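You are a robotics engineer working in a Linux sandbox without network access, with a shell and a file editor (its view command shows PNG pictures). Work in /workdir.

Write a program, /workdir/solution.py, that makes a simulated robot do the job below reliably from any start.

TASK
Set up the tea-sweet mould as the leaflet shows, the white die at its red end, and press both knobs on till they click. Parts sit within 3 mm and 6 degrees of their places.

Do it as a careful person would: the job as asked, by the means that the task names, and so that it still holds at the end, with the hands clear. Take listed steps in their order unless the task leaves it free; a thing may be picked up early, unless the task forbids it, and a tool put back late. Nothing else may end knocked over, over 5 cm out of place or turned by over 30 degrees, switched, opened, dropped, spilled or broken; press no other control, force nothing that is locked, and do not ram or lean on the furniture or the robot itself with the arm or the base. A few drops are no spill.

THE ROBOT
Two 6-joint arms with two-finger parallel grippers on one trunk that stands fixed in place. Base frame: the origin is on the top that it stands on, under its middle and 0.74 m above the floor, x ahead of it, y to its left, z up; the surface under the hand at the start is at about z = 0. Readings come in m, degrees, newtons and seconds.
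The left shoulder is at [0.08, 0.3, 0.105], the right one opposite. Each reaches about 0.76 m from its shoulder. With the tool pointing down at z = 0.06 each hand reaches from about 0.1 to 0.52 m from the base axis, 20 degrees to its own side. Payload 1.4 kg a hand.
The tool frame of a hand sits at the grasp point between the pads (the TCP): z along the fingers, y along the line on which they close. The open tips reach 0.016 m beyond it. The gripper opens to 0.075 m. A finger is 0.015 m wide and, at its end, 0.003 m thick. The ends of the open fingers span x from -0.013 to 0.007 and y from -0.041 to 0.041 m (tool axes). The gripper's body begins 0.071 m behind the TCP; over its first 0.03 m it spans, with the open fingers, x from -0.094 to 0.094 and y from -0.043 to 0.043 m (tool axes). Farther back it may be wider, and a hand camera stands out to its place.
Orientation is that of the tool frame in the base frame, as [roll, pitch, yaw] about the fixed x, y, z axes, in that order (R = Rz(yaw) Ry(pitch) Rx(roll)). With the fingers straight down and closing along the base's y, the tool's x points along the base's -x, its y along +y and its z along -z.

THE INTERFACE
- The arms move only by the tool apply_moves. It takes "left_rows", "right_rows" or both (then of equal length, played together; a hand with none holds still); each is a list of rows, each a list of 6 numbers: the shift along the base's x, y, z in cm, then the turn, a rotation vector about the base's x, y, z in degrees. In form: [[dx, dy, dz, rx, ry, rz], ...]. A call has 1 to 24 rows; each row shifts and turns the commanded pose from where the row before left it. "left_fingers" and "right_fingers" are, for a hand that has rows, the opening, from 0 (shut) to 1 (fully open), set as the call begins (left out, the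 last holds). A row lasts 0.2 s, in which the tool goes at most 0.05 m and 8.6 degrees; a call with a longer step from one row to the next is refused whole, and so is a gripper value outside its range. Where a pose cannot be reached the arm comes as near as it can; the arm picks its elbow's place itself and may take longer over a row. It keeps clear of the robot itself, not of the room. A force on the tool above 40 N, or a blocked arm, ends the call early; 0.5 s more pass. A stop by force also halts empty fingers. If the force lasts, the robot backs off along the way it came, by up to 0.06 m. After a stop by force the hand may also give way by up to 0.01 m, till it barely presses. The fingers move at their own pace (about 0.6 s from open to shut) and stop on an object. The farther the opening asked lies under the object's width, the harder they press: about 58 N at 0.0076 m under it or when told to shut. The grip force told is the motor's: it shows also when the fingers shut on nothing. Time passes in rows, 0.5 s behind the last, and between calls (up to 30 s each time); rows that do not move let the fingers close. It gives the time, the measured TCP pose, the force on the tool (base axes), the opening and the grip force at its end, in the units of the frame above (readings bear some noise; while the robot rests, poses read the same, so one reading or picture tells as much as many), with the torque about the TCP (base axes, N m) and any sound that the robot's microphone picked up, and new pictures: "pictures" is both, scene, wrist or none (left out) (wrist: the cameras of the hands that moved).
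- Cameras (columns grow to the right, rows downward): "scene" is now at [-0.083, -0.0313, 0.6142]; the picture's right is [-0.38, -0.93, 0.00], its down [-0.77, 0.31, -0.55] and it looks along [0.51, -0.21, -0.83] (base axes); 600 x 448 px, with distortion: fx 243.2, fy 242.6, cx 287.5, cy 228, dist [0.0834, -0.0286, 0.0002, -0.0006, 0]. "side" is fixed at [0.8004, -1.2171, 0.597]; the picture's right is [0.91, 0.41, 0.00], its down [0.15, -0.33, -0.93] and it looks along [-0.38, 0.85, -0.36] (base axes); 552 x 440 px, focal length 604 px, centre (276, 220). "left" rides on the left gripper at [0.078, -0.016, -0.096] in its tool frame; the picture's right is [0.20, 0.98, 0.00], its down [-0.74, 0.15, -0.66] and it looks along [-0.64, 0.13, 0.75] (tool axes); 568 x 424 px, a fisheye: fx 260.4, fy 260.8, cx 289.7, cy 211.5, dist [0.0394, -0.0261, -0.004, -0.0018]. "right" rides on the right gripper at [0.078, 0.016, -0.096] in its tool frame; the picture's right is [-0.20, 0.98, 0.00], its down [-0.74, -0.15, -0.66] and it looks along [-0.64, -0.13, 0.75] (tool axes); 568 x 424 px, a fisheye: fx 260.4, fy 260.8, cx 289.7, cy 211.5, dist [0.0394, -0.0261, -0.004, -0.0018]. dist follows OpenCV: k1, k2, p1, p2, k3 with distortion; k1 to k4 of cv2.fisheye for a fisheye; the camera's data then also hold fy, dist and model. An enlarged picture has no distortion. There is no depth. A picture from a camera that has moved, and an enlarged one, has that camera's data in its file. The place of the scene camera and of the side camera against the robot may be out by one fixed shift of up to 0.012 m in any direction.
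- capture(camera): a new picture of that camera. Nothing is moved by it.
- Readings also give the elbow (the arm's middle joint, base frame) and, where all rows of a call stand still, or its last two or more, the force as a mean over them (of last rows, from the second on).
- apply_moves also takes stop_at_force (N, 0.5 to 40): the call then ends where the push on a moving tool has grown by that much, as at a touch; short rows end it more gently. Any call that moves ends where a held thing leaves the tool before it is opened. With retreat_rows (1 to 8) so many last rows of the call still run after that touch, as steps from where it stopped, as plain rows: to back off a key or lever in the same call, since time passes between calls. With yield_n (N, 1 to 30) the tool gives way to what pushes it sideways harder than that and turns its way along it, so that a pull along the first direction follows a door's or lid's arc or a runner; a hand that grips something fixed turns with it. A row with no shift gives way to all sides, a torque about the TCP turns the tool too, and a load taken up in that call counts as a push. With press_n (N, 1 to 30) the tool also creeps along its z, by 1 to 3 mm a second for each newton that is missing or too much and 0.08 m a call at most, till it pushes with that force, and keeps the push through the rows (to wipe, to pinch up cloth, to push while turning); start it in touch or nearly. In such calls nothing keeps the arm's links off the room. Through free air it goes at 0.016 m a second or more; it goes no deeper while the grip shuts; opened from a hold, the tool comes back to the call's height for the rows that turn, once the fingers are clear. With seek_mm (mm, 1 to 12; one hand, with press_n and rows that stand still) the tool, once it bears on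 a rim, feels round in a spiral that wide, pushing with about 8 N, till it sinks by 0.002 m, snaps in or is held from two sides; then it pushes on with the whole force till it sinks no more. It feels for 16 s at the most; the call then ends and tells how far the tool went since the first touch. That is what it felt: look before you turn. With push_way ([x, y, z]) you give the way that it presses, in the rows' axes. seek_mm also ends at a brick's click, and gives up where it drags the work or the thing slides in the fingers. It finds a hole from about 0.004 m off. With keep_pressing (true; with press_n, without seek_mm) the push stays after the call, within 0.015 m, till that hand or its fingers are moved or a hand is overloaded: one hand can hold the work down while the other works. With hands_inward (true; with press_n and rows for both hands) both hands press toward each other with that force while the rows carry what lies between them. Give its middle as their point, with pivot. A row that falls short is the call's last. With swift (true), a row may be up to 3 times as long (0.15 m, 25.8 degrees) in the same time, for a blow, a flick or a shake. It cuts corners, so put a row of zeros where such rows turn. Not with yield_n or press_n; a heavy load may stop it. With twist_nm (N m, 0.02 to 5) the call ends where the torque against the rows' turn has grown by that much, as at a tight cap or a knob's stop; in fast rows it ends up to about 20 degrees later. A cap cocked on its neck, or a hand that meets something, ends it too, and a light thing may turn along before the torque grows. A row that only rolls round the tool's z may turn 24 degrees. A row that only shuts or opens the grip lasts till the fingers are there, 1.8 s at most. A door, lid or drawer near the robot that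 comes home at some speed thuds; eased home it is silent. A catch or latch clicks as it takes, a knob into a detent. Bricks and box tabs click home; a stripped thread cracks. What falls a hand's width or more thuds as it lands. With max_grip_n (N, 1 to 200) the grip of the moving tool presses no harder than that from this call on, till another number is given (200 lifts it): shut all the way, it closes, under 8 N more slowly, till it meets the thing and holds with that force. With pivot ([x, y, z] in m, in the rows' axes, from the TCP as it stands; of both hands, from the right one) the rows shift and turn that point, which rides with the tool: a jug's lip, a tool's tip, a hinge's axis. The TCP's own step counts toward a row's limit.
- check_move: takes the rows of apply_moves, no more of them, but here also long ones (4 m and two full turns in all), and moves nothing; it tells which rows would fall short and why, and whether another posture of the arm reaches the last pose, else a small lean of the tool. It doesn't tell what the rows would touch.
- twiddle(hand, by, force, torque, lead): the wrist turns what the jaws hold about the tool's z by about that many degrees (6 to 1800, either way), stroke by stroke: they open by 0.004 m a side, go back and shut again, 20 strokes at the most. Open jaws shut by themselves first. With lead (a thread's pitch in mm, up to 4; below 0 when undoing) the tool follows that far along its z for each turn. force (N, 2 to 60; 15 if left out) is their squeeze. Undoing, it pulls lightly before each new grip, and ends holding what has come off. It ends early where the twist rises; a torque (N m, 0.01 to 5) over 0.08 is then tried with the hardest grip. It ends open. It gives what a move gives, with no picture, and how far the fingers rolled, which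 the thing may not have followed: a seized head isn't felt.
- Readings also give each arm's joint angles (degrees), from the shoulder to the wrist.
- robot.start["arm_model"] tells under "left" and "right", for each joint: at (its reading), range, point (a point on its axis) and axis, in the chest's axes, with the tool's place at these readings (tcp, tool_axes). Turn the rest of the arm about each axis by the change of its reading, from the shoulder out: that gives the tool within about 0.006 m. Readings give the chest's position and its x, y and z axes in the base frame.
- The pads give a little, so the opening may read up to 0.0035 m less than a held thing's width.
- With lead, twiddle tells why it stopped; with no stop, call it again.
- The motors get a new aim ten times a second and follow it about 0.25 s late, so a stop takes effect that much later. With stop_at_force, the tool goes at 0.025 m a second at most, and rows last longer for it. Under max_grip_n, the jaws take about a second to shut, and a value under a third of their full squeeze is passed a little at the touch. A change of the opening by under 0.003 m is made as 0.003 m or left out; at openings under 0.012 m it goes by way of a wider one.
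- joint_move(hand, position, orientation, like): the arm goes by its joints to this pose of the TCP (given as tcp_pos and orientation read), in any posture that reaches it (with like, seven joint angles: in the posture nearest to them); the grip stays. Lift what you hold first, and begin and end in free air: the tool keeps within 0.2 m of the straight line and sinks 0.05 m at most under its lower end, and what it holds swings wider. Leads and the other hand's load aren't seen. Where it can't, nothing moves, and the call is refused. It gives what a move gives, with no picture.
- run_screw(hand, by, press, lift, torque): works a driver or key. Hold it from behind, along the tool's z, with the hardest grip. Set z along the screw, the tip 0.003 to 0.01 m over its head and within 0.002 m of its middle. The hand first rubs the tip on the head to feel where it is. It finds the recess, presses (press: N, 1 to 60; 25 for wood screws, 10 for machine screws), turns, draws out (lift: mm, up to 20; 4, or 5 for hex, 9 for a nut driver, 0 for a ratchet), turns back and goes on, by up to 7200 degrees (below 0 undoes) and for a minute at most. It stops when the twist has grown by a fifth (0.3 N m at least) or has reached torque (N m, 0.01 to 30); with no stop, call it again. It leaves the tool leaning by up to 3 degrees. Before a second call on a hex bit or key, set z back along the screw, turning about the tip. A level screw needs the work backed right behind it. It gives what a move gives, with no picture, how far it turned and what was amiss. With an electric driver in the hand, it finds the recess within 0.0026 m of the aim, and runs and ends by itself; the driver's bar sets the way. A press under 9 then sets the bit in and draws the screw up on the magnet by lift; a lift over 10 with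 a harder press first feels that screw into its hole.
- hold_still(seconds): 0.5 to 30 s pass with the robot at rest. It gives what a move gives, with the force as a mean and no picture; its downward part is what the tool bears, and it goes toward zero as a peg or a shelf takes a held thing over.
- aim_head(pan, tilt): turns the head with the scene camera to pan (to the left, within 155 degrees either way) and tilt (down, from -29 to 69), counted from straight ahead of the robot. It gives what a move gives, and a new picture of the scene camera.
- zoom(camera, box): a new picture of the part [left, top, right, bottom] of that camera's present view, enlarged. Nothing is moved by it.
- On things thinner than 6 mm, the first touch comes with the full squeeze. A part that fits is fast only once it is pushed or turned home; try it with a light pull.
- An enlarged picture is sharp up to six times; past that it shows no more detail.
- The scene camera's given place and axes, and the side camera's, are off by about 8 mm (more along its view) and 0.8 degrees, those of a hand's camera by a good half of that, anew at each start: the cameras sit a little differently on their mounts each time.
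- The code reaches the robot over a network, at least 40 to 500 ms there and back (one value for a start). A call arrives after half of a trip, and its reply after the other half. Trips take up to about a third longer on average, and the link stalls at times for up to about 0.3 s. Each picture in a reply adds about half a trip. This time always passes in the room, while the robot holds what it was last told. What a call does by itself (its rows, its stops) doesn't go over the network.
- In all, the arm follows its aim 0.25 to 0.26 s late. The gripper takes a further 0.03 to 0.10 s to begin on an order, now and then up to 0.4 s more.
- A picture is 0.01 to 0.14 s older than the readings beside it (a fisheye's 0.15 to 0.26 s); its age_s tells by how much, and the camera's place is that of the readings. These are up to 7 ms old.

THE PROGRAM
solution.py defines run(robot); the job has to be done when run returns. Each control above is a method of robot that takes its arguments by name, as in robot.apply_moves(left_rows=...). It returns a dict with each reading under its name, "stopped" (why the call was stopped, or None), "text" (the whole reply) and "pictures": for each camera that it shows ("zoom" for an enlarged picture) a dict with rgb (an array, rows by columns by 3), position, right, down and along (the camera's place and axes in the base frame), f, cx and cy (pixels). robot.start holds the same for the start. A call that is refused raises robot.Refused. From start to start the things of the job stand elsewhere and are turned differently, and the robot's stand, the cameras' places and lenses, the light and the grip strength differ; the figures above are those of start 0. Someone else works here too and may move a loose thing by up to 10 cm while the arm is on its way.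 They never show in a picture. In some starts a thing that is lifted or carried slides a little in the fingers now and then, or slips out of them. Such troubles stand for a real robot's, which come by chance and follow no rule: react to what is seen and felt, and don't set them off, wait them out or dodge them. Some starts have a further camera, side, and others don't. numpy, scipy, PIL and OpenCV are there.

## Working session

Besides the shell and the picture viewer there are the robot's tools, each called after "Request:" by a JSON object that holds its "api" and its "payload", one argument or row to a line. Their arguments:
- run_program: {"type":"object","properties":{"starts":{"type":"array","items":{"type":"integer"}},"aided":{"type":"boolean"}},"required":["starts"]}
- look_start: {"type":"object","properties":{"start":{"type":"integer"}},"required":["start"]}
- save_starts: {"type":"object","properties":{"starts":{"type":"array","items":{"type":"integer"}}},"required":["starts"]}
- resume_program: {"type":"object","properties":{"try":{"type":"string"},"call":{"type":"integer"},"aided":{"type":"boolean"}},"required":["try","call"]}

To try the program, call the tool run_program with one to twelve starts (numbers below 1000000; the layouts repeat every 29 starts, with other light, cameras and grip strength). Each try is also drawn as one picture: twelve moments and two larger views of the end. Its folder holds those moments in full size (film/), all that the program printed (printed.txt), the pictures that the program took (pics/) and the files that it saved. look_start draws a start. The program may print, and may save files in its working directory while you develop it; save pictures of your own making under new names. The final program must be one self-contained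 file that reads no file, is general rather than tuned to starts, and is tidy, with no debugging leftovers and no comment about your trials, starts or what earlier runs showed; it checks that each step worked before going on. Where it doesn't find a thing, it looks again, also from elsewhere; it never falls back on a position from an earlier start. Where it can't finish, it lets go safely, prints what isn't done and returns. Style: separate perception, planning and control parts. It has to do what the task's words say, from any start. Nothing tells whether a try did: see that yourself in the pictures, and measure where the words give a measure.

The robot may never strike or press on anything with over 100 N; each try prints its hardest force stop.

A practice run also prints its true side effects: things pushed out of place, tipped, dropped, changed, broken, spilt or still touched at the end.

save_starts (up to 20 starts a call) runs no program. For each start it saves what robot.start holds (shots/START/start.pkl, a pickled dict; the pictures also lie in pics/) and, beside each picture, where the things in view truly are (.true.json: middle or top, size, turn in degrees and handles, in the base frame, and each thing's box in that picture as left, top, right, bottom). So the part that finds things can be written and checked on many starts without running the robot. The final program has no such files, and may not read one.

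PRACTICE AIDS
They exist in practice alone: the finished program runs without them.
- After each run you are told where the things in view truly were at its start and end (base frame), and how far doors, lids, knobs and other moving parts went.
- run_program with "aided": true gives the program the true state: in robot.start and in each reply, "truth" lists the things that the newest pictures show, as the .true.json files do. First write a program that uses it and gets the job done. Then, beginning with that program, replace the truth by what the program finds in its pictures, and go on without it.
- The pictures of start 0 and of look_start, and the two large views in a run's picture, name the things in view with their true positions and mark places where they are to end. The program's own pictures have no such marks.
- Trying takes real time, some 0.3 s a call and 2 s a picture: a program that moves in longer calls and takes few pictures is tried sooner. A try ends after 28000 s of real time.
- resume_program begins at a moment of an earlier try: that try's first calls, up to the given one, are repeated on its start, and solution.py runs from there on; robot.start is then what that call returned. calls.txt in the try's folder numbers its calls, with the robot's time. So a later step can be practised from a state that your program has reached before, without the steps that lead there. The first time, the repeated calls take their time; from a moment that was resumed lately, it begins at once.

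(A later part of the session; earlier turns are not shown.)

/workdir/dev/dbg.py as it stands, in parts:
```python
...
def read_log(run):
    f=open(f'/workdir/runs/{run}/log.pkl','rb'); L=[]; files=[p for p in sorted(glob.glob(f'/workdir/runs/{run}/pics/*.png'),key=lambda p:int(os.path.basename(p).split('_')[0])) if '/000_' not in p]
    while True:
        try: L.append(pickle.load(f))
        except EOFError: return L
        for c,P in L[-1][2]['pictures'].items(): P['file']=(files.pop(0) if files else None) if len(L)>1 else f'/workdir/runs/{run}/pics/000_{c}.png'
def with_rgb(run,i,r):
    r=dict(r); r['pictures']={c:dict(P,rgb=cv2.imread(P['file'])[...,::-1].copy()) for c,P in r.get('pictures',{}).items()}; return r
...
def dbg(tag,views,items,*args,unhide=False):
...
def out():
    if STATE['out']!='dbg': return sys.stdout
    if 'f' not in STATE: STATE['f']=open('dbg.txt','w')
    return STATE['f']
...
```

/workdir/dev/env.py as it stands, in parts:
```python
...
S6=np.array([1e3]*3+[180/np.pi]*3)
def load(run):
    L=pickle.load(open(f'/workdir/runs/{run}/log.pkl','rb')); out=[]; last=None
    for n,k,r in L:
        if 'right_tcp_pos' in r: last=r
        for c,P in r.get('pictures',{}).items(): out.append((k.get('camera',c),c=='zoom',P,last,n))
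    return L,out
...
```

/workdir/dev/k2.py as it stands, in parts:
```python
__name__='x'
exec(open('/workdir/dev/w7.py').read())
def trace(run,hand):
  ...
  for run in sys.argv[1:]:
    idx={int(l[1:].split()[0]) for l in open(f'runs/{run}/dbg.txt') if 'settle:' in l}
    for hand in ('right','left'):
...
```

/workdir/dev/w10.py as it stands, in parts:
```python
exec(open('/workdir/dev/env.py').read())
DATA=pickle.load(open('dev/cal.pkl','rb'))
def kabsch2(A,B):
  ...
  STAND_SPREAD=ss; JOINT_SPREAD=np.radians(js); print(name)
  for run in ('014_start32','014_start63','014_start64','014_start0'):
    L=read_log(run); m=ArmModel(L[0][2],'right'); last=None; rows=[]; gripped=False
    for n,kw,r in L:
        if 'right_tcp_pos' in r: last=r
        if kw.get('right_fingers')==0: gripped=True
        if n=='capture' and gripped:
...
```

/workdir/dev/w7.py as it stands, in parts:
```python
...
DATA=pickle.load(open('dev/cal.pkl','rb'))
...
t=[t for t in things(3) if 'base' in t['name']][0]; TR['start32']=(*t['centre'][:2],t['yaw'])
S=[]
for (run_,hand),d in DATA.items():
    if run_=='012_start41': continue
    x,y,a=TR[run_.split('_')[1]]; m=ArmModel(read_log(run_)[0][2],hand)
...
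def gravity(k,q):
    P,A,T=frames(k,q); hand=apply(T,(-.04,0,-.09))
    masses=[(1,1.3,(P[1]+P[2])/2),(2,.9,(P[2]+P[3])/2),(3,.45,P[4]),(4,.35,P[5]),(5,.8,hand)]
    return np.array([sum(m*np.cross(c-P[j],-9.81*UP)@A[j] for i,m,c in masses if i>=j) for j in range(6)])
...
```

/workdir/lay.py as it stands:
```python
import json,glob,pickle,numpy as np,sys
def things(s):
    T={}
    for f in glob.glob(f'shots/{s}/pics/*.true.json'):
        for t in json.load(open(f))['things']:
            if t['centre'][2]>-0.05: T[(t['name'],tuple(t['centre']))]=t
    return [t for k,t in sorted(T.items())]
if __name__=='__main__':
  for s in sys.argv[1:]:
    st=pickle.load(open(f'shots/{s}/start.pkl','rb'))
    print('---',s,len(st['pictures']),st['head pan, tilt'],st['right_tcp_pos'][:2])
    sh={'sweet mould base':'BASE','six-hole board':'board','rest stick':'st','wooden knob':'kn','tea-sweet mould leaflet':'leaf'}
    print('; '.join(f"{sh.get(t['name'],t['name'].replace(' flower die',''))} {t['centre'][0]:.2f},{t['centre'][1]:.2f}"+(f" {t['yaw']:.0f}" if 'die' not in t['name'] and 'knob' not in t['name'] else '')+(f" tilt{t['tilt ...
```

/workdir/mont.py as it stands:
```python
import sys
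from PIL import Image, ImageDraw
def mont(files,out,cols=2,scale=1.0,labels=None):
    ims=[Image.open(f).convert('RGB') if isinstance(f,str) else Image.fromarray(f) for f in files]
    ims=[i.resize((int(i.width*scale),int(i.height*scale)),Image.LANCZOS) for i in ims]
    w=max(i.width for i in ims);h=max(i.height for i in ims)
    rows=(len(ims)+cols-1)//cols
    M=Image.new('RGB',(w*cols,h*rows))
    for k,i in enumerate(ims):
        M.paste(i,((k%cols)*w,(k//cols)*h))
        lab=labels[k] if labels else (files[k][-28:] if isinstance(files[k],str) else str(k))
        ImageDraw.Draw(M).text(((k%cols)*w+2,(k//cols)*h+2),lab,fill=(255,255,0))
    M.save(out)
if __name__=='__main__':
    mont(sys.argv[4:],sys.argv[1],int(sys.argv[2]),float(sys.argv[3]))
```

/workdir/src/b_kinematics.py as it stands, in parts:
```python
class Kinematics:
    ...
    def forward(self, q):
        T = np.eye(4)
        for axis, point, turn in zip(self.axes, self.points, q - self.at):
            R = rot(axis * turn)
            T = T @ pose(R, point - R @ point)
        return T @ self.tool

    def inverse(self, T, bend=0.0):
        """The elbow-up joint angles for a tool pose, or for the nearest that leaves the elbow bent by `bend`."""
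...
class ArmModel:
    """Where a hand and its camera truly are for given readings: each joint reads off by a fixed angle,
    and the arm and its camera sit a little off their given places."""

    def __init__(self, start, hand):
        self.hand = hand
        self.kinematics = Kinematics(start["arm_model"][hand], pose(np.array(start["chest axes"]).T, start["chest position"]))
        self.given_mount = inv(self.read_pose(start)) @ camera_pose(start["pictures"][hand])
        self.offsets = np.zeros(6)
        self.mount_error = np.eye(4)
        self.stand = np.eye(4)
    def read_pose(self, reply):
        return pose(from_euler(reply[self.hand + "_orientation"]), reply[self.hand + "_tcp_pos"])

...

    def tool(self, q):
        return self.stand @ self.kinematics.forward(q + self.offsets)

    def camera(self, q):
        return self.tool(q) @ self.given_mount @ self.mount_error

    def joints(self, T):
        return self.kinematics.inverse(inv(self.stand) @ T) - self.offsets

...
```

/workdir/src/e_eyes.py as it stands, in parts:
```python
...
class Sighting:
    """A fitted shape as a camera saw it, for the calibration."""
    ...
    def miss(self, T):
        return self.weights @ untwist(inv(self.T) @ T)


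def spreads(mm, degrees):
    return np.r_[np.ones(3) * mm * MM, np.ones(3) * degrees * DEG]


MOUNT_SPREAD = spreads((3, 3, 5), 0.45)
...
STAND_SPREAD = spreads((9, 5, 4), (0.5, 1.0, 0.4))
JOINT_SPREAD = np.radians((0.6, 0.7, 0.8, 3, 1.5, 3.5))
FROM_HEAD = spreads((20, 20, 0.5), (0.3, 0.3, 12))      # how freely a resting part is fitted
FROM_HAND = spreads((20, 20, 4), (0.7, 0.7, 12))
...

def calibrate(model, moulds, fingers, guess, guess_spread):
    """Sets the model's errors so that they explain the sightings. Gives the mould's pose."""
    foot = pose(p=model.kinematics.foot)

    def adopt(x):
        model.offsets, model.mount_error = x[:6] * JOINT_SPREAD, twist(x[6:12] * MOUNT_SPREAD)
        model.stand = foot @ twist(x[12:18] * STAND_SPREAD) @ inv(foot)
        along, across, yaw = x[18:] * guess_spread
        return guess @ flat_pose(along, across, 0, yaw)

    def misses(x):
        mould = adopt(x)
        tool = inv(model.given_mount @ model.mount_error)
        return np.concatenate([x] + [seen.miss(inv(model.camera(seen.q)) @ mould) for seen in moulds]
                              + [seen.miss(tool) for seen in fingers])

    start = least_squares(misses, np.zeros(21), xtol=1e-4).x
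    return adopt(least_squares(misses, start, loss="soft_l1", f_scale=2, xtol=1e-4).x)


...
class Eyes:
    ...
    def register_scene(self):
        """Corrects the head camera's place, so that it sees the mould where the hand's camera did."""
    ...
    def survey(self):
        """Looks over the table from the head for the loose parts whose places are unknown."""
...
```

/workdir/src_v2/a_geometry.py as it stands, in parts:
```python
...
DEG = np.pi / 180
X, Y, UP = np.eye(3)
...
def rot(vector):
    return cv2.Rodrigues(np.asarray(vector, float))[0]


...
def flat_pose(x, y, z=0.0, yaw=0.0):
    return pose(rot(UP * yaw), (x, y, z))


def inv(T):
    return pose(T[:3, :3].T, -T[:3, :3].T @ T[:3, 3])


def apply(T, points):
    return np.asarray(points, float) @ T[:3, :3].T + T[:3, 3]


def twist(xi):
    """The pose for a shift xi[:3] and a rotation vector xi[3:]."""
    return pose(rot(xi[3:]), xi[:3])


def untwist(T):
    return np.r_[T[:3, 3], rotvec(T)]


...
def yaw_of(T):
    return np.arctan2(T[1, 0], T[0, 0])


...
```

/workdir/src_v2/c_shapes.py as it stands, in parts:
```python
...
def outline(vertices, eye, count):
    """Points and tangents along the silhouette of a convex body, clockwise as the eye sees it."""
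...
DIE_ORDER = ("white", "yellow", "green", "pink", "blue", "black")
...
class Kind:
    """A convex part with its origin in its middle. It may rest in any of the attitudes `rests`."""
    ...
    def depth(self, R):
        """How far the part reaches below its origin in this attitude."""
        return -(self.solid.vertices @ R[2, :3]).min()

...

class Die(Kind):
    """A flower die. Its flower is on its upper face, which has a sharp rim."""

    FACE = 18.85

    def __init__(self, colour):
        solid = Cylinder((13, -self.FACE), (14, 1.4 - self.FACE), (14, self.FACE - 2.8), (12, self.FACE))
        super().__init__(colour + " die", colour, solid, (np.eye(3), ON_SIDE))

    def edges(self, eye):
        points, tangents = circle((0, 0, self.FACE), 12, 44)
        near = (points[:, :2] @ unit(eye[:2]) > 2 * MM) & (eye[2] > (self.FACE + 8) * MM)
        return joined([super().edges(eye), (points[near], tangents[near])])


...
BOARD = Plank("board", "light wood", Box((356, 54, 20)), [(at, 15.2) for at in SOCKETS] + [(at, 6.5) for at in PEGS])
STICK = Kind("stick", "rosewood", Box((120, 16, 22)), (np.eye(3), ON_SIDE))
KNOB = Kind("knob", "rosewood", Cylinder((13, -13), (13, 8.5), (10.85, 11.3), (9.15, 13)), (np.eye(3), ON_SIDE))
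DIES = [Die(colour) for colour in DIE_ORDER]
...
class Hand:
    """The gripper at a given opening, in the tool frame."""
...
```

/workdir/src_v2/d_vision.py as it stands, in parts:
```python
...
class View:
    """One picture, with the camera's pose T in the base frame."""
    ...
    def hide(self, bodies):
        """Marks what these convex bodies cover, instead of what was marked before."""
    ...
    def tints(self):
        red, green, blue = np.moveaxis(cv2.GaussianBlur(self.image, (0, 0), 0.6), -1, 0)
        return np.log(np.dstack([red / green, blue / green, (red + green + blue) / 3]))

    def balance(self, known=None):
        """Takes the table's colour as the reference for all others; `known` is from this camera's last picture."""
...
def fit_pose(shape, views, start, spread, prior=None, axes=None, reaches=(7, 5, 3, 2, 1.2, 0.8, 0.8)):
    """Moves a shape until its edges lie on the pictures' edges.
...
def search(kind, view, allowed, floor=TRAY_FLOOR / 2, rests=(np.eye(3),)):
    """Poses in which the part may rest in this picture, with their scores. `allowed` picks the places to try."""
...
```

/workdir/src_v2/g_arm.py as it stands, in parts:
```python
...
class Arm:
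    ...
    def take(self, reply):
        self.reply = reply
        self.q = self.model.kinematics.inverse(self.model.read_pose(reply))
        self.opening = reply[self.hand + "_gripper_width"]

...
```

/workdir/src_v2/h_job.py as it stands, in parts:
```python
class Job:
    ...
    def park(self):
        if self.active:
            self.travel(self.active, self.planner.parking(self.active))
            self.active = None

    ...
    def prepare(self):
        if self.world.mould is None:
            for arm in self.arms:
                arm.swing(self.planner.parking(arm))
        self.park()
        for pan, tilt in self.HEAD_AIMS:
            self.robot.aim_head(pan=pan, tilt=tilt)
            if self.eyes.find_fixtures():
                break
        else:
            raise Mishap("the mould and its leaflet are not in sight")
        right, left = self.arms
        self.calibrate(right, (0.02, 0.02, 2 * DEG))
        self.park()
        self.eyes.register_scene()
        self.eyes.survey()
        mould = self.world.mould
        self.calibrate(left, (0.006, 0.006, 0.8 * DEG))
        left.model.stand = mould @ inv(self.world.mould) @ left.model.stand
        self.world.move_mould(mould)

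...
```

```bash
cd /workdir; cat > dev/w11.py <<'E'
__name__='x'
exec(open('/workdir/dev/w7.py').read().replace("S=[]\nfor (run_,hand),d in DATA.items():","S=[]\nfor (run_,hand),d in {}.items():"))
D={}
for run in ('014_start32','014_start63','014_start64','014_start0'):
    L=read_log(run); m=ArmModel(L[0][2],'right'); last=None; rows=[]; gripped=False
    for n,kw,r in L:
        if 'right_tcp_pos' in r: last=r
        if kw.get('right_fingers')==0: gripped=True
        if n=='capture' and gripped:
            tr=r['truth']; tr=tr['things'] if isinstance(tr,dict) else tr
            ks=[t for t in tr if 'knob' in t['name'] and t['centre'][2]>.06]
            if ks: rows.append((m.kinematics.inverse(m.read_pose(last)),np.array(ks[0]['centre']),ks[0]['yaw'],ks[0]['tilt']))
    tr=L[0][2]['truth']; tr=tr['things'] if isinstance(tr,dict) else tr; t=[t for t in tr if 'base' in t['name']][0]; d=DATA[run,'right']
    D[run]=(m,rows,flat_pose(*t['centre'][:2],0,t['yaw']*DEG),[Sighting(*x) for x in d['moulds']],[Sighting(*x) for x in d['fingers']])
def fit3(run,terms,show=True):
    m,rows,M,mo,fi=D[run]; k=m.kinematics; G=[gravity(k,r[0]) for r in rows]
    sp={'off':np.radians([2,2,2,4,3,4]),'mount':MOUNT_SPREAD,'stand':spreads(10,1),'grip':np.array([.004,.0005,.01,.5,.5,.5]),'mould':np.array([.0004,.0004,.35*DEG]),**terms}; idx=np.cumsum([0]+[len(v) for v in sp.values()])
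    def un(x): return {n:x[a:b]*v for (n,v),a,b in zip(sp.items(),idx,idx[1:])}
    def tool(p,q0,g): return twist(p['stand'])@k.forward(q0+p['off']+p.get('flex',0)*g+p.get('gain',0)*(q0-k.at))@twist(p.get('tool',np.zeros(6)))
    def res(x,raw=False):
        p=un(x); out=[]; mt=m.given_mount@twist(p['mount']); Mx=M@flat_pose(p['mould'][0],p['mould'][1],0,p['mould'][2])
        if raw: return np.array([untwist(inv(Mx)@tool(p,z.q,gravity(k,z.q))@mt@z.T)*S6 for z in mo])
        for (q0,c,yaw,tilt),g in zip(rows,G):
            T=tool(p,q0,g)@twist(p['grip']); out.append(np.r_[(T[:3,3]-c)/.0005,(np.degrees(np.arccos(-T[2,2]))-tilt)/.4])
        out+=[z.miss(inv(tool(p,z.q,gravity(k,z.q))@mt)@Mx) for z in mo]+[z.miss(inv(mt)) for z in fi]
        return np.concatenate([x]+out)
    r=least_squares(res,np.zeros(idx[-1])); p=un(r.x); n=idx[-1]; e=r.fun[n:n+4*len(rows)].reshape(-1,4)*(.5,.5,.5,.4)
    if show: print(' ',run,'rms',e.std(0),'chi',round((r.fun[n+4*len(rows):]**2).sum()),*[f"{a} {v*(S6 if a in('grip','tool','stand','mount') else 1/DEG if a!='gain' else 100)}" for a,v in p.items() if a not in('mould','grip')],p['grip'][:3]*1000,'\n     sighting mean',res(r.x,True).mean(0),'sd',res(r.x,True).std(0))
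    return (r.fun**2).sum()+np.linalg.slogdet(r.jac.T@r.jac)[1]
FL={'flex':np.radians([1e-6,.1,.2,1,1,1])}
for name,terms in (('none',{}),('flex',FL),('gain',{'gain':np.ones(6)*.01})):
    print(name); ev=[fit3(s,terms) for s in D]; print(round(sum(ev)),np.round(ev))
E
python dev/w11.py
```

```text
none
  014_start32 rms [0.88 0.67 0.83 0.47] chi 54 off [ 0.39  1.01 -0.52 -4.05 -0.63  5.24] mount [-0.35 -1.61  3.2   0.1   0.39  0.07] stand [-14.41  -2.5   -3.73  -0.39  -0.9   -0.69] [ 1.34 -0.23  5.36] 
     sighting mean [ 0.58  0.01 -1.97 -0.33 -0.03  0.  ] sd [0.66 0.91 0.42 0.1  0.22 0.15]
  014_start63 rms [0.55 0.59 0.44 0.35] chi 59 off [-1.17  0.59  0.54  3.35 -1.06 -1.61] mount [ 3.94 -5.36  5.99 -0.19 -0.2  -0.54] stand [14.29  1.82 -5.78 -0.13 -1.02  0.47] [1.9  0.   3.52] 
     sighting mean [ 0.48  0.   -1.99 -0.24  0.06 -0.  ] sd [0.84 1.14 0.32 0.15 0.28 0.19]
  014_start64 rms [0.6  0.65 0.42 0.4 ] chi 62 off [-0.32  1.16 -0.83  0.04  0.1  -6.61] mount [ 0.57 -1.41  4.58 -0.19  0.03 -0.04] stand [-1.34  7.13 -2.97  0.09 -0.89 -0.08] [ 3.18 -0.25  4.45] 
     sighting mean [-0.28  0.76 -2.48 -0.28  0.02 -0.02] sd [0.89 0.31 0.59 0.09 0.34 0.15]
  014_start0 rms [0.67 0.6  0.43 0.31] chi 57 off [-0.19  0.58 -0.55  2.76  0.58 -0.83] mount [-1.19  1.91  6.83 -0.06  0.02 -0.61] stand [ 7.38  0.48 -5.39 -0.01 -0.58  0.34] [3.17 0.28 5.1 ] 
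     sighting mean [ 0.22  0.45 -2.05 -0.3  -0.01 -0.01] sd [0.61 1.06 0.46 0.08 0.27 0.22]
1942 [631. 424. 453. 435.]
flex
  014_start32 rms [0.94 0.63 0.7  0.4 ] chi 29 off [ 0.38  0.34  0.17 -4.54 -0.64  5.27] mount [-0.25 -1.43  3.42  0.27  0.35  0.08] stand [-14.13  -2.69  -2.6   -0.44  -1.    -0.68] flex [-0.    0.05 -0.03  0.2   1.06 -0.27] [ 1.34 -0.3   6.87] 
     sighting mean [ 0.64 -0.04 -1.13 -0.2  -0.1  -0.01] sd [0.63 0.55 0.53 0.09 0.19 0.15]
  014_start63 rms [0.53 0.55 0.4  0.28] chi 21 off [-1.17 -0.19  0.56  2.76 -1.04 -1.58] mount [ 4.   -4.94  6.26  0.16 -0.21 -0.53] stand [14.39  1.72 -4.02 -0.17 -1.05  0.48] flex [-0.    0.06  0.07  0.36  1.49 -0.09] [ 1.88 -0.06  6.01] 
     sighting mean [ 0.53  0.21 -0.59 -0.04  0.1   0.01] sd [0.56 0.69 0.18 0.19 0.15 0.18]
  014_start64 rms [0.57 0.64 0.39 0.34] chi 23 off [-0.33  0.42 -0.64 -0.48  0.09 -6.69] mount [ 0.53 -0.99  4.81  0.13  0.04 -0.04] stand [-1.18  7.03 -1.51  0.05 -0.94 -0.07] flex [ 0.    0.05  0.05  0.3   1.12 -0.21] [ 3.16 -0.21  6.58] 
     sighting mean [-0.13  0.88 -1.32 -0.06  0.02 -0.01] sd [0.59 0.14 0.63 0.13 0.27 0.16]
  014_start0 rms [0.67 0.58 0.37 0.28] chi 21 off [-0.19 -0.1  -0.26  2.22  0.58 -0.8 ] mount [-1.17  2.26  7.09  0.23  0.01 -0.63] stand [ 7.49  0.38 -3.63 -0.04 -0.6   0.35] flex [ 0.    0.05  0.02  0.33  1.31 -0.06] [3.18 0.22 7.22] 
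     sighting mean [ 0.26  0.58 -0.86 -0.12  0.04 -0.01] sd [0.41 0.7  0.33 0.07 0.14 0.2 ]
1762 [581. 373. 407. 401.]
gain
  014_start32 rms [0.87 0.62 0.65 0.39] chi 20 off [ 0.37  0.8  -0.3  -4.29 -0.65  5.24] mount [-0.24 -1.45  3.54  0.29  0.36  0.09] stand [-14.98  -2.44  -3.62  -0.43  -1.    -0.72] gain [-0.34  0.5  -0.26 -0.76 -1.37 -0.  ] [ 1.07 -0.29  7.71] 
     sighting mean [ 0.59 -0.25 -0.83 -0.13 -0.11 -0.02] sd [0.47 0.45 0.62 0.11 0.17 0.11]
  014_start63 rms [0.55 0.54 0.39 0.3 ] chi 22 off [-1.17  0.41  0.49  3.3  -1.05 -1.64] mount [ 4.08 -5.09  6.29  0.06 -0.25 -0.53] stand [14.24  1.8  -5.57 -0.15 -1.05  0.47] gain [-0.06  0.64  0.03 -0.98 -1.43  0.05] [ 1.82 -0.03  5.93] 
     sighting mean [ 0.57  0.09 -0.66 -0.07  0.1   0.01] sd [0.58 0.78 0.19 0.17 0.17 0.18]
  014_start64 rms [0.58 0.63 0.4  0.35] chi 23 off [-0.33  0.95 -0.81 -0.01  0.08 -6.76] mount [ 0.63 -1.11  4.86  0.05  0.   -0.03] stand [-1.41  7.11 -2.99  0.07 -0.93 -0.09] gain [-0.1   0.56 -0.07 -0.93 -1.14  0.22] [ 3.   -0.18  6.64] 
     sighting mean [-0.09  0.7  -1.29 -0.07  0.02 -0.  ] sd [0.63 0.31 0.58 0.13 0.28 0.16]
  014_start0 rms [0.67 0.57 0.39 0.28] chi 20 off [-0.14  0.33 -0.57  2.74  0.55 -0.92] mount [-1.06  2.15  7.12  0.17 -0.04 -0.62] stand [ 7.01  0.52 -5.09 -0.02 -0.6   0.33] gain [-0.17  0.48 -0.04 -0.85 -1.32  0.08] [3.04 0.27 7.27] 
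     sighting mean [ 0.3   0.45 -0.86 -0.13  0.04 -0.01] sd [0.34 0.73 0.26 0.04 0.15 0.2 ]
1759 [547. 389. 416. 408.]
```

```bash
cd /workdir; cat > dev/w12.py <<'E'
__name__='x'
exec(open('/workdir/dev/w7.py').read().replace("S=[]\nfor (run_,hand),d in DATA.items():","S=[]\nfor (run_,hand),d in {}.items():"))
import functools
def tool(self,q):
    key=q.tobytes(); c=self.__dict__.setdefault('c',{})
    if key not in c: c[key]=gravity(self.kinematics,q)
    return self.stand@self.kinematics.forward(q+self.offsets+FLEX*c[key])
ArmModel.tool=tool
R={}
for run in ('014_start32','014_start63','014_start64','014_start0'):
    L=read_log(run); m=ArmModel(L[0][2],'right'); last=None; rows=[]; gripped=False
    for n,kw,r in L:
        if 'right_tcp_pos' in r: last=r
        if kw.get('right_fingers')==0: gripped=True
        if n=='capture' and gripped:
            tr=r['truth']; tr=tr['things'] if isinstance(tr,dict) else tr
            rows+=[(m.kinematics.inverse(m.read_pose(last)),np.array(t['centre'])) for t in tr if 'knob' in t['name'] and t['centre'][2]>.06]
    R[run]=m,rows
for fl,js in (((0,0,0,0,0,0),(.6,.7,.8,3,1.5,3.5)),((0,.05,.05,.4,1.2,0),(.6,.7,.8,3,1.5,3.5)),((0,.05,.05,.4,1.2,0),(.6,.4,.5,3,1.5,3.5)),((0,.05,.05,1.2,1.2,0),(.6,.7,.8,3,1.5,3.5)),((0,.08,.08,.4,1.2,0),(.6,.7,.8,3,1.5,3.5)),((0,.05,0,0,0,0),(.6,.7,.8,3,1.5,3.5))):
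  FLEX=np.radians(fl); JOINT_SPREAD=np.radians(js); print(fl,js)
  for run,(m,rows) in R.items():
    d=DATA[run,'right']; mo=[Sighting(*x) for x in d['moulds']]; M=calibrate(m,mo,[Sighting(*x) for x in d['fingers']],d['guess'],np.array([.012,.012,1*DEG]))
    Ts=[m.tool(q) for q,c in rows]; C=np.array([c for q,c in rows])
    def res(x): return (np.array([apply(flat_pose(x[0],x[1],0,x[2])@T,x[3:]) for T in Ts])-C).ravel()
    r=least_squares(res,np.zeros(6)); e=r.fun.reshape(-1,3)*1000; chi=sum((x.miss(inv(m.camera(x.q))@M)**2).sum() for x in mo)
    print(' ',run,'chi',round(chi,1),'rms',np.sqrt((e**2).mean(0)),'max',abs(e).max(0),'grip',r.x[3:]*1000,'off',np.degrees(m.offsets),'stand',untwist(m.stand)*S6)
E
python dev/w12.py
```

```text
(0, 0, 0, 0, 0, 0) (0.6, 0.7, 0.8, 3, 1.5, 3.5)
  014_start32 chi 13.5 rms [1.09 0.93 1.96] max [2.96 2.62 5.73] grip [ 0.56 -0.17  7.19] off [-0.    0.21 -0.14 -3.96 -0.53  5.12] stand [-5.04 -0.1  -2.25 -0.11 -0.83 -0.  ]
  014_start63 chi 18.1 rms [1.44 1.81 2.21] max [2.94 4.86 5.94] grip [2.76 0.22 8.64] off [-0.23  0.07  0.1   3.69 -1.05 -1.83] stand [ 9.7   0.59 -6.85 -0.43 -0.84 -0.1 ]
  014_start64 chi 12.2 rms [1.55 1.92 3.1 ] max [3.21 4.68 9.09] grip [ 3.99 -0.36 10.89] off [-0.07  0.29 -0.4  -0.23  0.03 -6.57] stand [-7.76 -0.67 -1.82 -0.33 -0.72 -0.03]
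  014_start0 chi 16.0 rms [1.39 1.7  2.13] max [2.74 3.74 6.88] grip [ 4.12  0.63 10.07] off [ 0.2   0.02 -0.31  2.51  0.39 -1.21] stand [ 2.35  2.13 -4.45 -0.29 -0.57  0.09]
(0, 0.05, 0.05, 0.4, 1.2, 0) (0.6, 0.7, 0.8, 3, 1.5, 3.5)
  014_start32 chi 9.5 rms [1.06 0.84 1.3 ] max [2.56 2.29 4.44] grip [ 0.52 -0.16  7.66] off [-0.03 -0.17 -0.3  -4.35 -0.69  4.93] stand [-5.07 -0.15 -1.97 -0.21 -0.81 -0.01]
  014_start63 chi 12.2 rms [0.83 0.89 1.03] max [1.56 1.93 2.09] grip [ 2.   -0.03  8.04] off [-0.2  -0.35  0.26  3.19 -0.94 -1.63] stand [ 9.79  0.65 -5.3  -0.33 -0.89 -0.09]
  014_start64 chi 10.1 rms [0.8  0.9  1.15] max [1.58 1.8  2.57] grip [ 3.33 -0.31  9.32] off [-0.06  0.11 -0.29 -0.74  0.17 -6.51] stand [-7.66 -0.53  0.2  -0.12 -0.87 -0.03]
  014_start0 chi 10.5 rms [0.88 0.84 0.97] max [2.08 1.77 2.7 ] grip [3.5 0.4 9.5] off [ 0.23 -0.34 -0.14  1.97  0.47 -1.02] stand [ 2.46  2.16 -2.78 -0.22 -0.61  0.1 ]
(0, 0.05, 0.05, 0.4, 1.2, 0) (0.6, 0.4, 0.5, 3, 1.5, 3.5)
  014_start32 chi 9.5 rms [1.07 0.8  1.32] max [2.59 2.03 4.35] grip [ 0.58 -0.12  7.49] off [-0.03 -0.12 -0.17 -4.5  -0.7   4.93] stand [-5.08 -0.15 -1.31 -0.2  -0.85 -0.01]
  014_start63 chi 12.5 rms [0.8  0.87 0.81] max [1.57 1.95 1.79] grip [ 2.01 -0.01  7.65] off [-0.2  -0.23  0.12  3.28 -0.92 -1.64] stand [ 9.76  0.66 -5.45 -0.28 -0.94 -0.09]
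  014_start64 chi 10.1 rms [0.82 0.91 1.21] max [1.52 1.79 2.7 ] grip [ 3.32 -0.3   9.43] off [-0.06  0.06 -0.16 -0.85  0.17 -6.52] stand [-7.66 -0.53  0.66 -0.13 -0.85 -0.03]
  014_start0 chi 10.9 rms [0.84 0.82 0.77] max [2.01 1.72 2.13] grip [3.54 0.45 9.15] off [ 0.23 -0.24 -0.09  1.89  0.48 -1.04] stand [ 2.42  2.16 -2.33 -0.18 -0.67  0.1 ]
(0, 0.05, 0.05, 1.2, 1.2, 0) (0.6, 0.7, 0.8, 3, 1.5, 3.5)
  014_start32 chi 31.3 rms [1.35 1.17 1.91] max [2.79 2.39 5.75] grip [ 0.16 -0.01  8.15] off [-0.07 -0.28 -0.39 -4.82 -0.83  4.55] stand [-5.36 -0.13 -1.53 -0.26 -0.59 -0.03]
  014_start63 chi 26.6 rms [0.91 0.78 1.5 ] max [2.07 2.23 3.75] grip [ 1.32 -0.43  8.38] off [-0.14 -0.4   0.6   2.43 -0.83 -1.24] stand [ 9.73  0.54 -4.06 -0.38 -0.92 -0.06]
  014_start64 chi 27.1 rms [0.93 0.89 1.27] max [2.31 2.01 3.54] grip [ 2.73 -0.33  8.82] off [-0.05  0.16  0.05 -1.56  0.28 -6.45] stand [-7.75 -0.47  2.22 -0.04 -0.9  -0.02]
  014_start0 chi 23.8 rms [1.12 0.83 1.6 ] max [2.87 2.04 4.88] grip [ 2.93  0.03 10.1 ] off [ 0.27 -0.44  0.37  1.07  0.54 -0.67] stand [ 2.46  2.08 -1.18 -0.32 -0.64  0.12]
(0, 0.08, 0.08, 0.4, 1.2, 0) (0.6, 0.7, 0.8, 3, 1.5, 3.5)
  014_start32 chi 9.6 rms [1.11 0.86 1.23] max [2.73 2.12 3.85] grip [ 0.49 -0.17  7.77] off [-0.04 -0.36 -0.37 -4.44 -0.76  4.93] stand [-4.97 -0.17 -1.87 -0.25 -0.86 -0.02]
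  014_start63 chi 12.3 rms [0.74 0.76 0.73] max [1.35 1.7  1.86] grip [ 1.72 -0.02  7.63] off [-0.19 -0.59  0.24  3.1  -0.86 -1.62] stand [ 9.74  0.71 -4.47 -0.25 -0.84 -0.09]
  014_start64 chi 10.5 rms [0.71 0.78 0.67] max [1.37 2.07 1.85] grip [ 3.1  -0.23  8.67] off [-0.06 -0.05 -0.35 -0.82  0.23 -6.51] stand [-7.68 -0.49  0.89 -0.06 -0.85 -0.02]
  014_start0 chi 10.9 rms [0.8 0.7 0.6] max [2.07 1.6  1.83] grip [3.24 0.42 8.96] off [ 0.23 -0.53 -0.18  1.88  0.54 -1.02] stand [ 2.42  2.19 -1.96 -0.15 -0.57  0.1 ]
(0, 0.05, 0, 0, 0, 0) (0.6, 0.7, 0.8, 3, 1.5, 3.5)
  014_start32 chi 13.5 rms [1.15 0.97 1.33] max [3.25 2.52 3.98] grip [ 0.52 -0.25  7.46] off [-0.01 -0.09 -0.12 -3.95 -0.63  5.14] stand [-4.85 -0.14 -2.77 -0.19 -0.93 -0.01]
  014_start63 chi 18.2 rms [1.28 1.47 1.5 ] max [2.43 3.83 3.88] grip [2.29 0.23 7.96] off [-0.22 -0.31  0.18  3.69 -0.9  -1.83] stand [ 9.63  0.71 -6.01 -0.29 -0.74 -0.1 ]
  014_start64 chi 13.0 rms [1.35 1.59 2.06] max [2.75 3.71 4.91] grip [ 3.63 -0.29  9.95] off [-0.07  0.04 -0.38 -0.2   0.12 -6.56] stand [-7.77 -0.6  -1.42 -0.24 -0.68 -0.03]
  014_start0 chi 16.1 rms [1.19 1.35 1.3 ] max [2.17 2.73 3.35] grip [3.69 0.64 9.22] off [ 0.21 -0.28 -0.26  2.53  0.51 -1.21] stand [ 2.31  2.2  -3.7  -0.16 -0.49  0.09]
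```

```bash
cd /workdir; cat > dev/w13.py <<'E'
exec(open('/workdir/dev/w12.py').read().split("for fl,js in")[0])
m,rows=R['014_start0']; Q=np.array([q for q,c in rows]); G=np.array([gravity(m.kinematics,q) for q in Q])*(0,.07,.07,.4,1.2,0)
t=Q[:,1]+Q[:,2]+Q[:,3]; A=np.c_[np.sin(Q[:,1]),np.sin(t),np.cos(Q[:,4]),np.ones(len(Q))]
c=np.linalg.lstsq(A,G,rcond=None)[0]; print(c.T,(A@c-G).std(0),G.std(0))
E
python dev/w13.py
```

```text
[[ 0.    0.    0.    0.  ]
 [ 0.59  0.13  0.01  0.35]
 [ 0.02  0.13  0.01  0.35]
 [ 0.    0.7   0.    0.07]
 [ 0.01  0.01  0.71 -0.  ]
 [ 0.    0.    0.    0.  ]] [0.   0.01 0.01 0.01 0.02 0.  ] [0.   0.21 0.03 0.15 0.16 0.  ]
```

```bash
cd /workdir; cat > dev/ed.py <<'E'
def sub(f,a,b):
    f='/workdir/src/'+[n for n in __import__('os').listdir('/workdir/src') if n.startswith(f)][0]
    s=open(f).read(); assert s.count(a)==1,(f,a,s.count(a)); open(f,'w').write(s.replace(a,b))
def cut(f,a,b,new):
    f='/workdir/src/'+[n for n in __import__('os').listdir('/workdir/src') if n.startswith(f)][0]
    s=open(f).read(); assert s.count(a)==1,(f,a,s.count(a)); i=s.index(a); j=s.index(b,i+1) if b else len(s); open(f,'w').write(s[:i]+new+s[j:])
E
cd dev; python - <<'E'
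from ed import *
cut('b_','    def tool(self, q):','    def camera','''    def errors(self, q):
        upper_arm, hand = np.sin(q[1]), np.sin(q[1:4].sum())
        return self.offsets + np.radians((0, 0.6 * upper_arm + 0.13 * hand, 0.13 * hand, 0.7 * hand, 0.7 * np.cos(q[4]), 0))

    def tool(self, q):
        return self.stand @ self.kinematics.forward(q + self.errors(q))

''')
cut('b_','    def joints(self, T):',None,'''    def joints(self, T, bend=0.0):
        q = self.kinematics.inverse(inv(self.stand) @ T, bend)
        return q - self.errors(q - self.offsets)

    def nearest_joints(self, T):
        return np.clip(self.joints(T, 16 * DEG), *(self.kinematics.limits + (DEG, -DEG)).T)
''')
sub('b_','''each joint reads off by a fixed angle,
    and the arm and its camera sit a little off their given places."""''','''each joint reads off by a fixed angle
    and droops under the arm's weight, and the arm and its camera sit a little off their given places."""''')
sub('e_','np.radians((0.6, 0.7, 0.8, 3, 1.5, 3.5))','np.radians((0.6, 0.5, 0.6, 3, 1.5, 3.5))')
cut('h_','        right, left = self.arms\n','    def calibrate','''        right, left = self.arms
        self.calibrate(right, (0.012, 0.012, DEG))
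        self.park()
        self.eyes.register_scene()
        self.eyes.survey()
        self.calibrate(left, (0.0005, 0.0005, 0.1 * DEG))

''')
sub('c_','''class Die(Kind):''','''class Bar(Kind):
    """A glossy square bar. A face that is seen at a glancing angle only mirrors what lies around it."""

    def edges(self, eye):
        half, corners = self.solid.half, self.solid.vertices
        seen = (abs(eye) - half) / np.linalg.norm(eye) > 0.2
        return outline(corners[((corners * eye > 0) & seen).any(1) | ~seen.any()], eye, 90)


class Die(Kind):''')
sub('c_','STICK = Kind(','STICK = Bar(')
E
cd ..; cat > dev/looks.py <<'E'
"""Collects the hand-camera looks at untouched parts from runs, with calibrated camera poses and the truth."""
exec(open('/workdir/dev/env.py').read())
import re,os
from lay import things
KINDS={k.name:k for k in (STICK,KNOB,BOARD,*DIES)}
def kind_of(n): return STICK if 'stick' in n else KNOB if 'wooden knob' in n else BOARD if 'six-hole' in n else DIES[DIE_ORDER.index(n.split()[0])] if 'flower die' in n else None
def true_pose(t):
    k=kind_of(t['name']); return flat_pose(*t['centre'],t['yaw']*DEG+np.pi/2*(k is STICK))@flat_pose(0,0,-.00065*isinstance(k,Die))
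def models(run,L):
    DATA=pickle.load(open('dev/cal.pkl','rb')); s=int(run.split('start')[1])%29; t=[t for t in things(s) if 'mould base' in t['name']][0]; out={}
    for hand in ('right','left'):
        if (run,hand) in DATA:
            d=DATA[run,hand]; m=out[hand]=ArmModel(L[0][2],hand)
            M=calibrate(m,[Sighting(*x) for x in d['moulds']],[Sighting(*x) for x in d['fingers']],flat_pose(*t['centre'][:2],0,t['yaw']*DEG),np.array([.0004,.0004,.3*DEG]))
    return out
def views_at(run,L,ms,n,tints):
    hand=L[n-1][1]['camera']; m=ms[hand]; last=[r for _,_,r in L[:n+1] if 'right_tcp_pos' in r][-1]; q=m.kinematics.inverse(m.read_pose(last))
    v=View(with_rgb(run,0,L[n-1][2])['pictures'][hand],m.camera(q)); z=View(with_rgb(run,0,L[n][2])['pictures']['zoom'],v.T)
    bodies=[apply(m.tool(q),b) for b in Hand(last[hand+'_gripper_width']).bodies()]
    v.hide(bodies); z.hide(bodies); z.table=tints[hand]=v.balance(tints.get(hand)); return [v,z],m.tool(q),hand
def looks(run,only=None):
    L=read_log(run); ms=models(run,L); s=int(run.split('start')[1])%29; tints={}
    for l in open(f'runs/{run}/dbg.txt'):
        g=re.match(r'\[(\d+) \S+\] look ([a-z ]+): (\S+) \[(.*?)\]',l)
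        if not g or only and not re.search(only,g[2]): continue
        k=KINDS[g[2]]; p=np.array(g[4].split(),float)/1000; n=int(g[1])
        c=sorted([true_pose(t) for t in things(s) if kind_of(t['name']) is k],key=lambda T:np.linalg.norm(T[:3,3]-p))
        if np.linalg.norm(c[0][:2,3]-p[:2])<.03 and float(g[3])>.45: yield (n,k,c[0],*views_at(run,L,ms,n,tints))
E
cat > dev/x1.py <<'E'
exec(open('/workdir/dev/looks.py').read())
rng=np.random.default_rng(0); E={}
for run in sys.argv[2:]:
    for n,k,T,views,tool,hand in looks(run,sys.argv[1]):
        T0=T@flat_pose(*rng.normal(0,.002,2),0,rng.normal(0,.02)); T0[2,3]=k.depth(T)+.0035
        a=fit_pose(k,views,T0,FROM_HAND); f=fit_pose(k,views,T0,FROM_HEAD); b=fit_pose(k,views,f.T,FROM_HAND,reaches=(2,1.2,.8,.8))
        ax=rot(UP*yaw_of(tool)).T
        e=[ax@(x.T[:3,3]-T[:3,3])*1000 for x in (a,f,b)]; E.setdefault(k.name,[]).append(np.r_[e[0],e[1],e[2]])
        if abs(e[2]).max()>3 or abs(e[0]).max()>4: print(run,n,k.name,*e,(a.matched,a.shown),(b.matched,b.shown))
for k,e in E.items(): print(k,len(e),'mean',np.mean(e,0),'sd',np.std(e,0))
E
python dev/x1.py 'stick' 013_start41 013_start58 013_start60 013_start63 013_start64 013_start65
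```

```text
013_start58 50 stick [-2.01  3.15 -0.06] [-1.98  3.69 -3.05] [-2.01  3.16 -0.09] (167, 180) (168, 180)
013_start58 77 stick [-5.52  0.18 -2.17] [-6.24 -0.32  3.09] [-5.52  0.17 -2.18] (145, 180) (146, 180)
013_start58 82 stick [-5.03  0.52 -2.07] [-1.93 -0.26  2.95] [-5.03  0.5  -2.05] (159, 180) (159, 180)
013_start63 46 stick [-0.12  0.62 -0.93] [ 0.09  1.08 -3.64] [ 0.04  1.26 -5.08] (135, 180) (152, 180)
013_start63 72 stick [ 0.31  1.05 -4.47] [ 0.37  0.96 -3.69] [ 0.32  1.12 -4.94] (160, 180) (163, 180)
013_start63 110 stick [-6.29  2.98 -7.63] [ 1.08 -0.23  3.19] [-5.56  2.67 -6.58] (125, 180) (118, 180)
013_start63 118 stick [-7.35  2.51 -6.07] [ 1.18 -0.33  2.89] [-4.1   1.25 -2.07] (121, 180) (119, 179)
013_start63 121 stick [-2.76  1.35 -3.12] [1.19 0.04 3.12] [-2.76  1.37 -3.11] (141, 180) (140, 180)
013_start63 125 stick [-7.48  2.46 -6.54] [ 1.41 -0.53  2.93] [-2.67  0.7  -1.22] (121, 180) (108, 180)
013_start63 128 stick [-2.6   1.01 -3.14] [ 1.4  -0.36  3.21] [-2.55  1.   -3.06] (137, 180) (136, 180)
013_start63 141 stick [-2.71  0.04 -3.13] [ 1.56 -1.28  3.25] [-2.67  0.04 -3.07] (131, 180) (132, 180)
013_start63 146 stick [-8.6   3.07 -7.85] [2.16 0.36 3.33] [-5.99  2.21 -5.11] (123, 180) (108, 180)
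013_start63 149 stick [-4.79  3.7  -8.12] [1.42 1.22 3.17] [-2.76  2.86 -3.59] (134, 180) (123, 180)
013_start63 173 stick [-6.2   3.67 -7.4 ] [1.08 1.59 3.18] [-6.03  3.61 -7.16] (125, 180) (126, 180)
013_start63 188 stick [-1.94 -0.02 -3.39] [ 1.56 -1.36  3.31] [-1.94 -0.01 -3.39] (148, 180) (148, 180)
013_start63 192 stick [-6.41  2.66 -8.06] [ 1.13 -0.52  3.2 ] [-1.6   0.58 -0.92] (119, 180) (111, 180)
013_start63 211 stick [-6.74  3.26 -7.85] [0.7  0.17 3.18] [-6.3   3.08 -7.22] (121, 180) (127, 180)
013_start64 109 stick [-0.17 -4.65 -0.19] [-0.14 -4.28 -3.41] [-0.18 -4.6  -0.61] (162, 180) (158, 180)
013_start64 114 stick [ 0.93 -5.27  0.86] [ 1.22 -4.47 -3.38] [ 1.13 -4.82 -1.52] (160, 180) (152, 180)
013_start64 117 stick [ 1.8  -5.01 -1.  ] [ 1.96 -4.63 -3.47] [ 1.82 -4.96 -1.34] (157, 180) (159, 180)
013_start64 121 stick [ 0.2  -4.81  1.19] [ 0.39 -4.08 -2.96] [ 0.33 -4.43 -0.85] (161, 180) (161, 180)
013_start64 124 stick [ 0.15 -5.07  2.23] [ 0.35 -4.34 -3.35] [ 0.27 -4.66 -0.83] (155, 180) (152, 180)
013_start64 128 stick [ 0.34 -4.84  1.24] [ 0.54 -4.06 -3.12] [ 0.45 -4.41 -0.99] (161, 180) (158, 180)
013_start65 53 stick [-1.65  0.58 -1.34] [1.01 3.4  2.96] [-3.35 -0.77 -3.98] (162, 163) (158, 164)
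013_start65 64 stick [-4.56 -0.12 -2.98] [-0.73 -1.52  3.2 ] [-4.5  -0.12 -2.89] (118, 180) (117, 180)
013_start65 69 stick [-3.39  0.08 -3.27] [ 0.83 -1.4   2.57] [-3.3   0.08 -3.17] (166, 180) (165, 180)
013_start65 114 stick [-3.32  0.94  0.19] [-3.75  0.6   3.07] [-3.32  0.93  0.18] (162, 180) (162, 180)
013_start65 119 stick [-3.38  1.19 -0.49] [-4.41  0.65  3.27] [-3.4   1.19 -0.46] (176, 180) (175, 180)
013_start65 138 stick [-3.09  1.52 -0.25] [-3.81  1.19  2.72] [-3.09  1.51 -0.24] (172, 180) (172, 180)
stick 52 mean [-2.17  0.46 -1.71 -0.13 -0.01  0.24 -1.82  0.36 -1.67] sd [2.55 2.31 2.93 1.8  2.01 3.16 2.08 2.13 2.14]
```

```bash
cd /workdir && ls && wc -l src/*.py
```

```text
build.py
dev
lay.py
mont.py
pics
runs
shots
solution.py
src
src_v1
src_v2
start0
v
   96 src/a_geometry.py
   95 src/b_kinematics.py
  356 src/c_shapes.py
  267 src/d_vision.py
  378 src/e_eyes.py
  232 src/f_planner.py
  118 src/g_arm.py
  270 src/h_job.py
 1812 total
```

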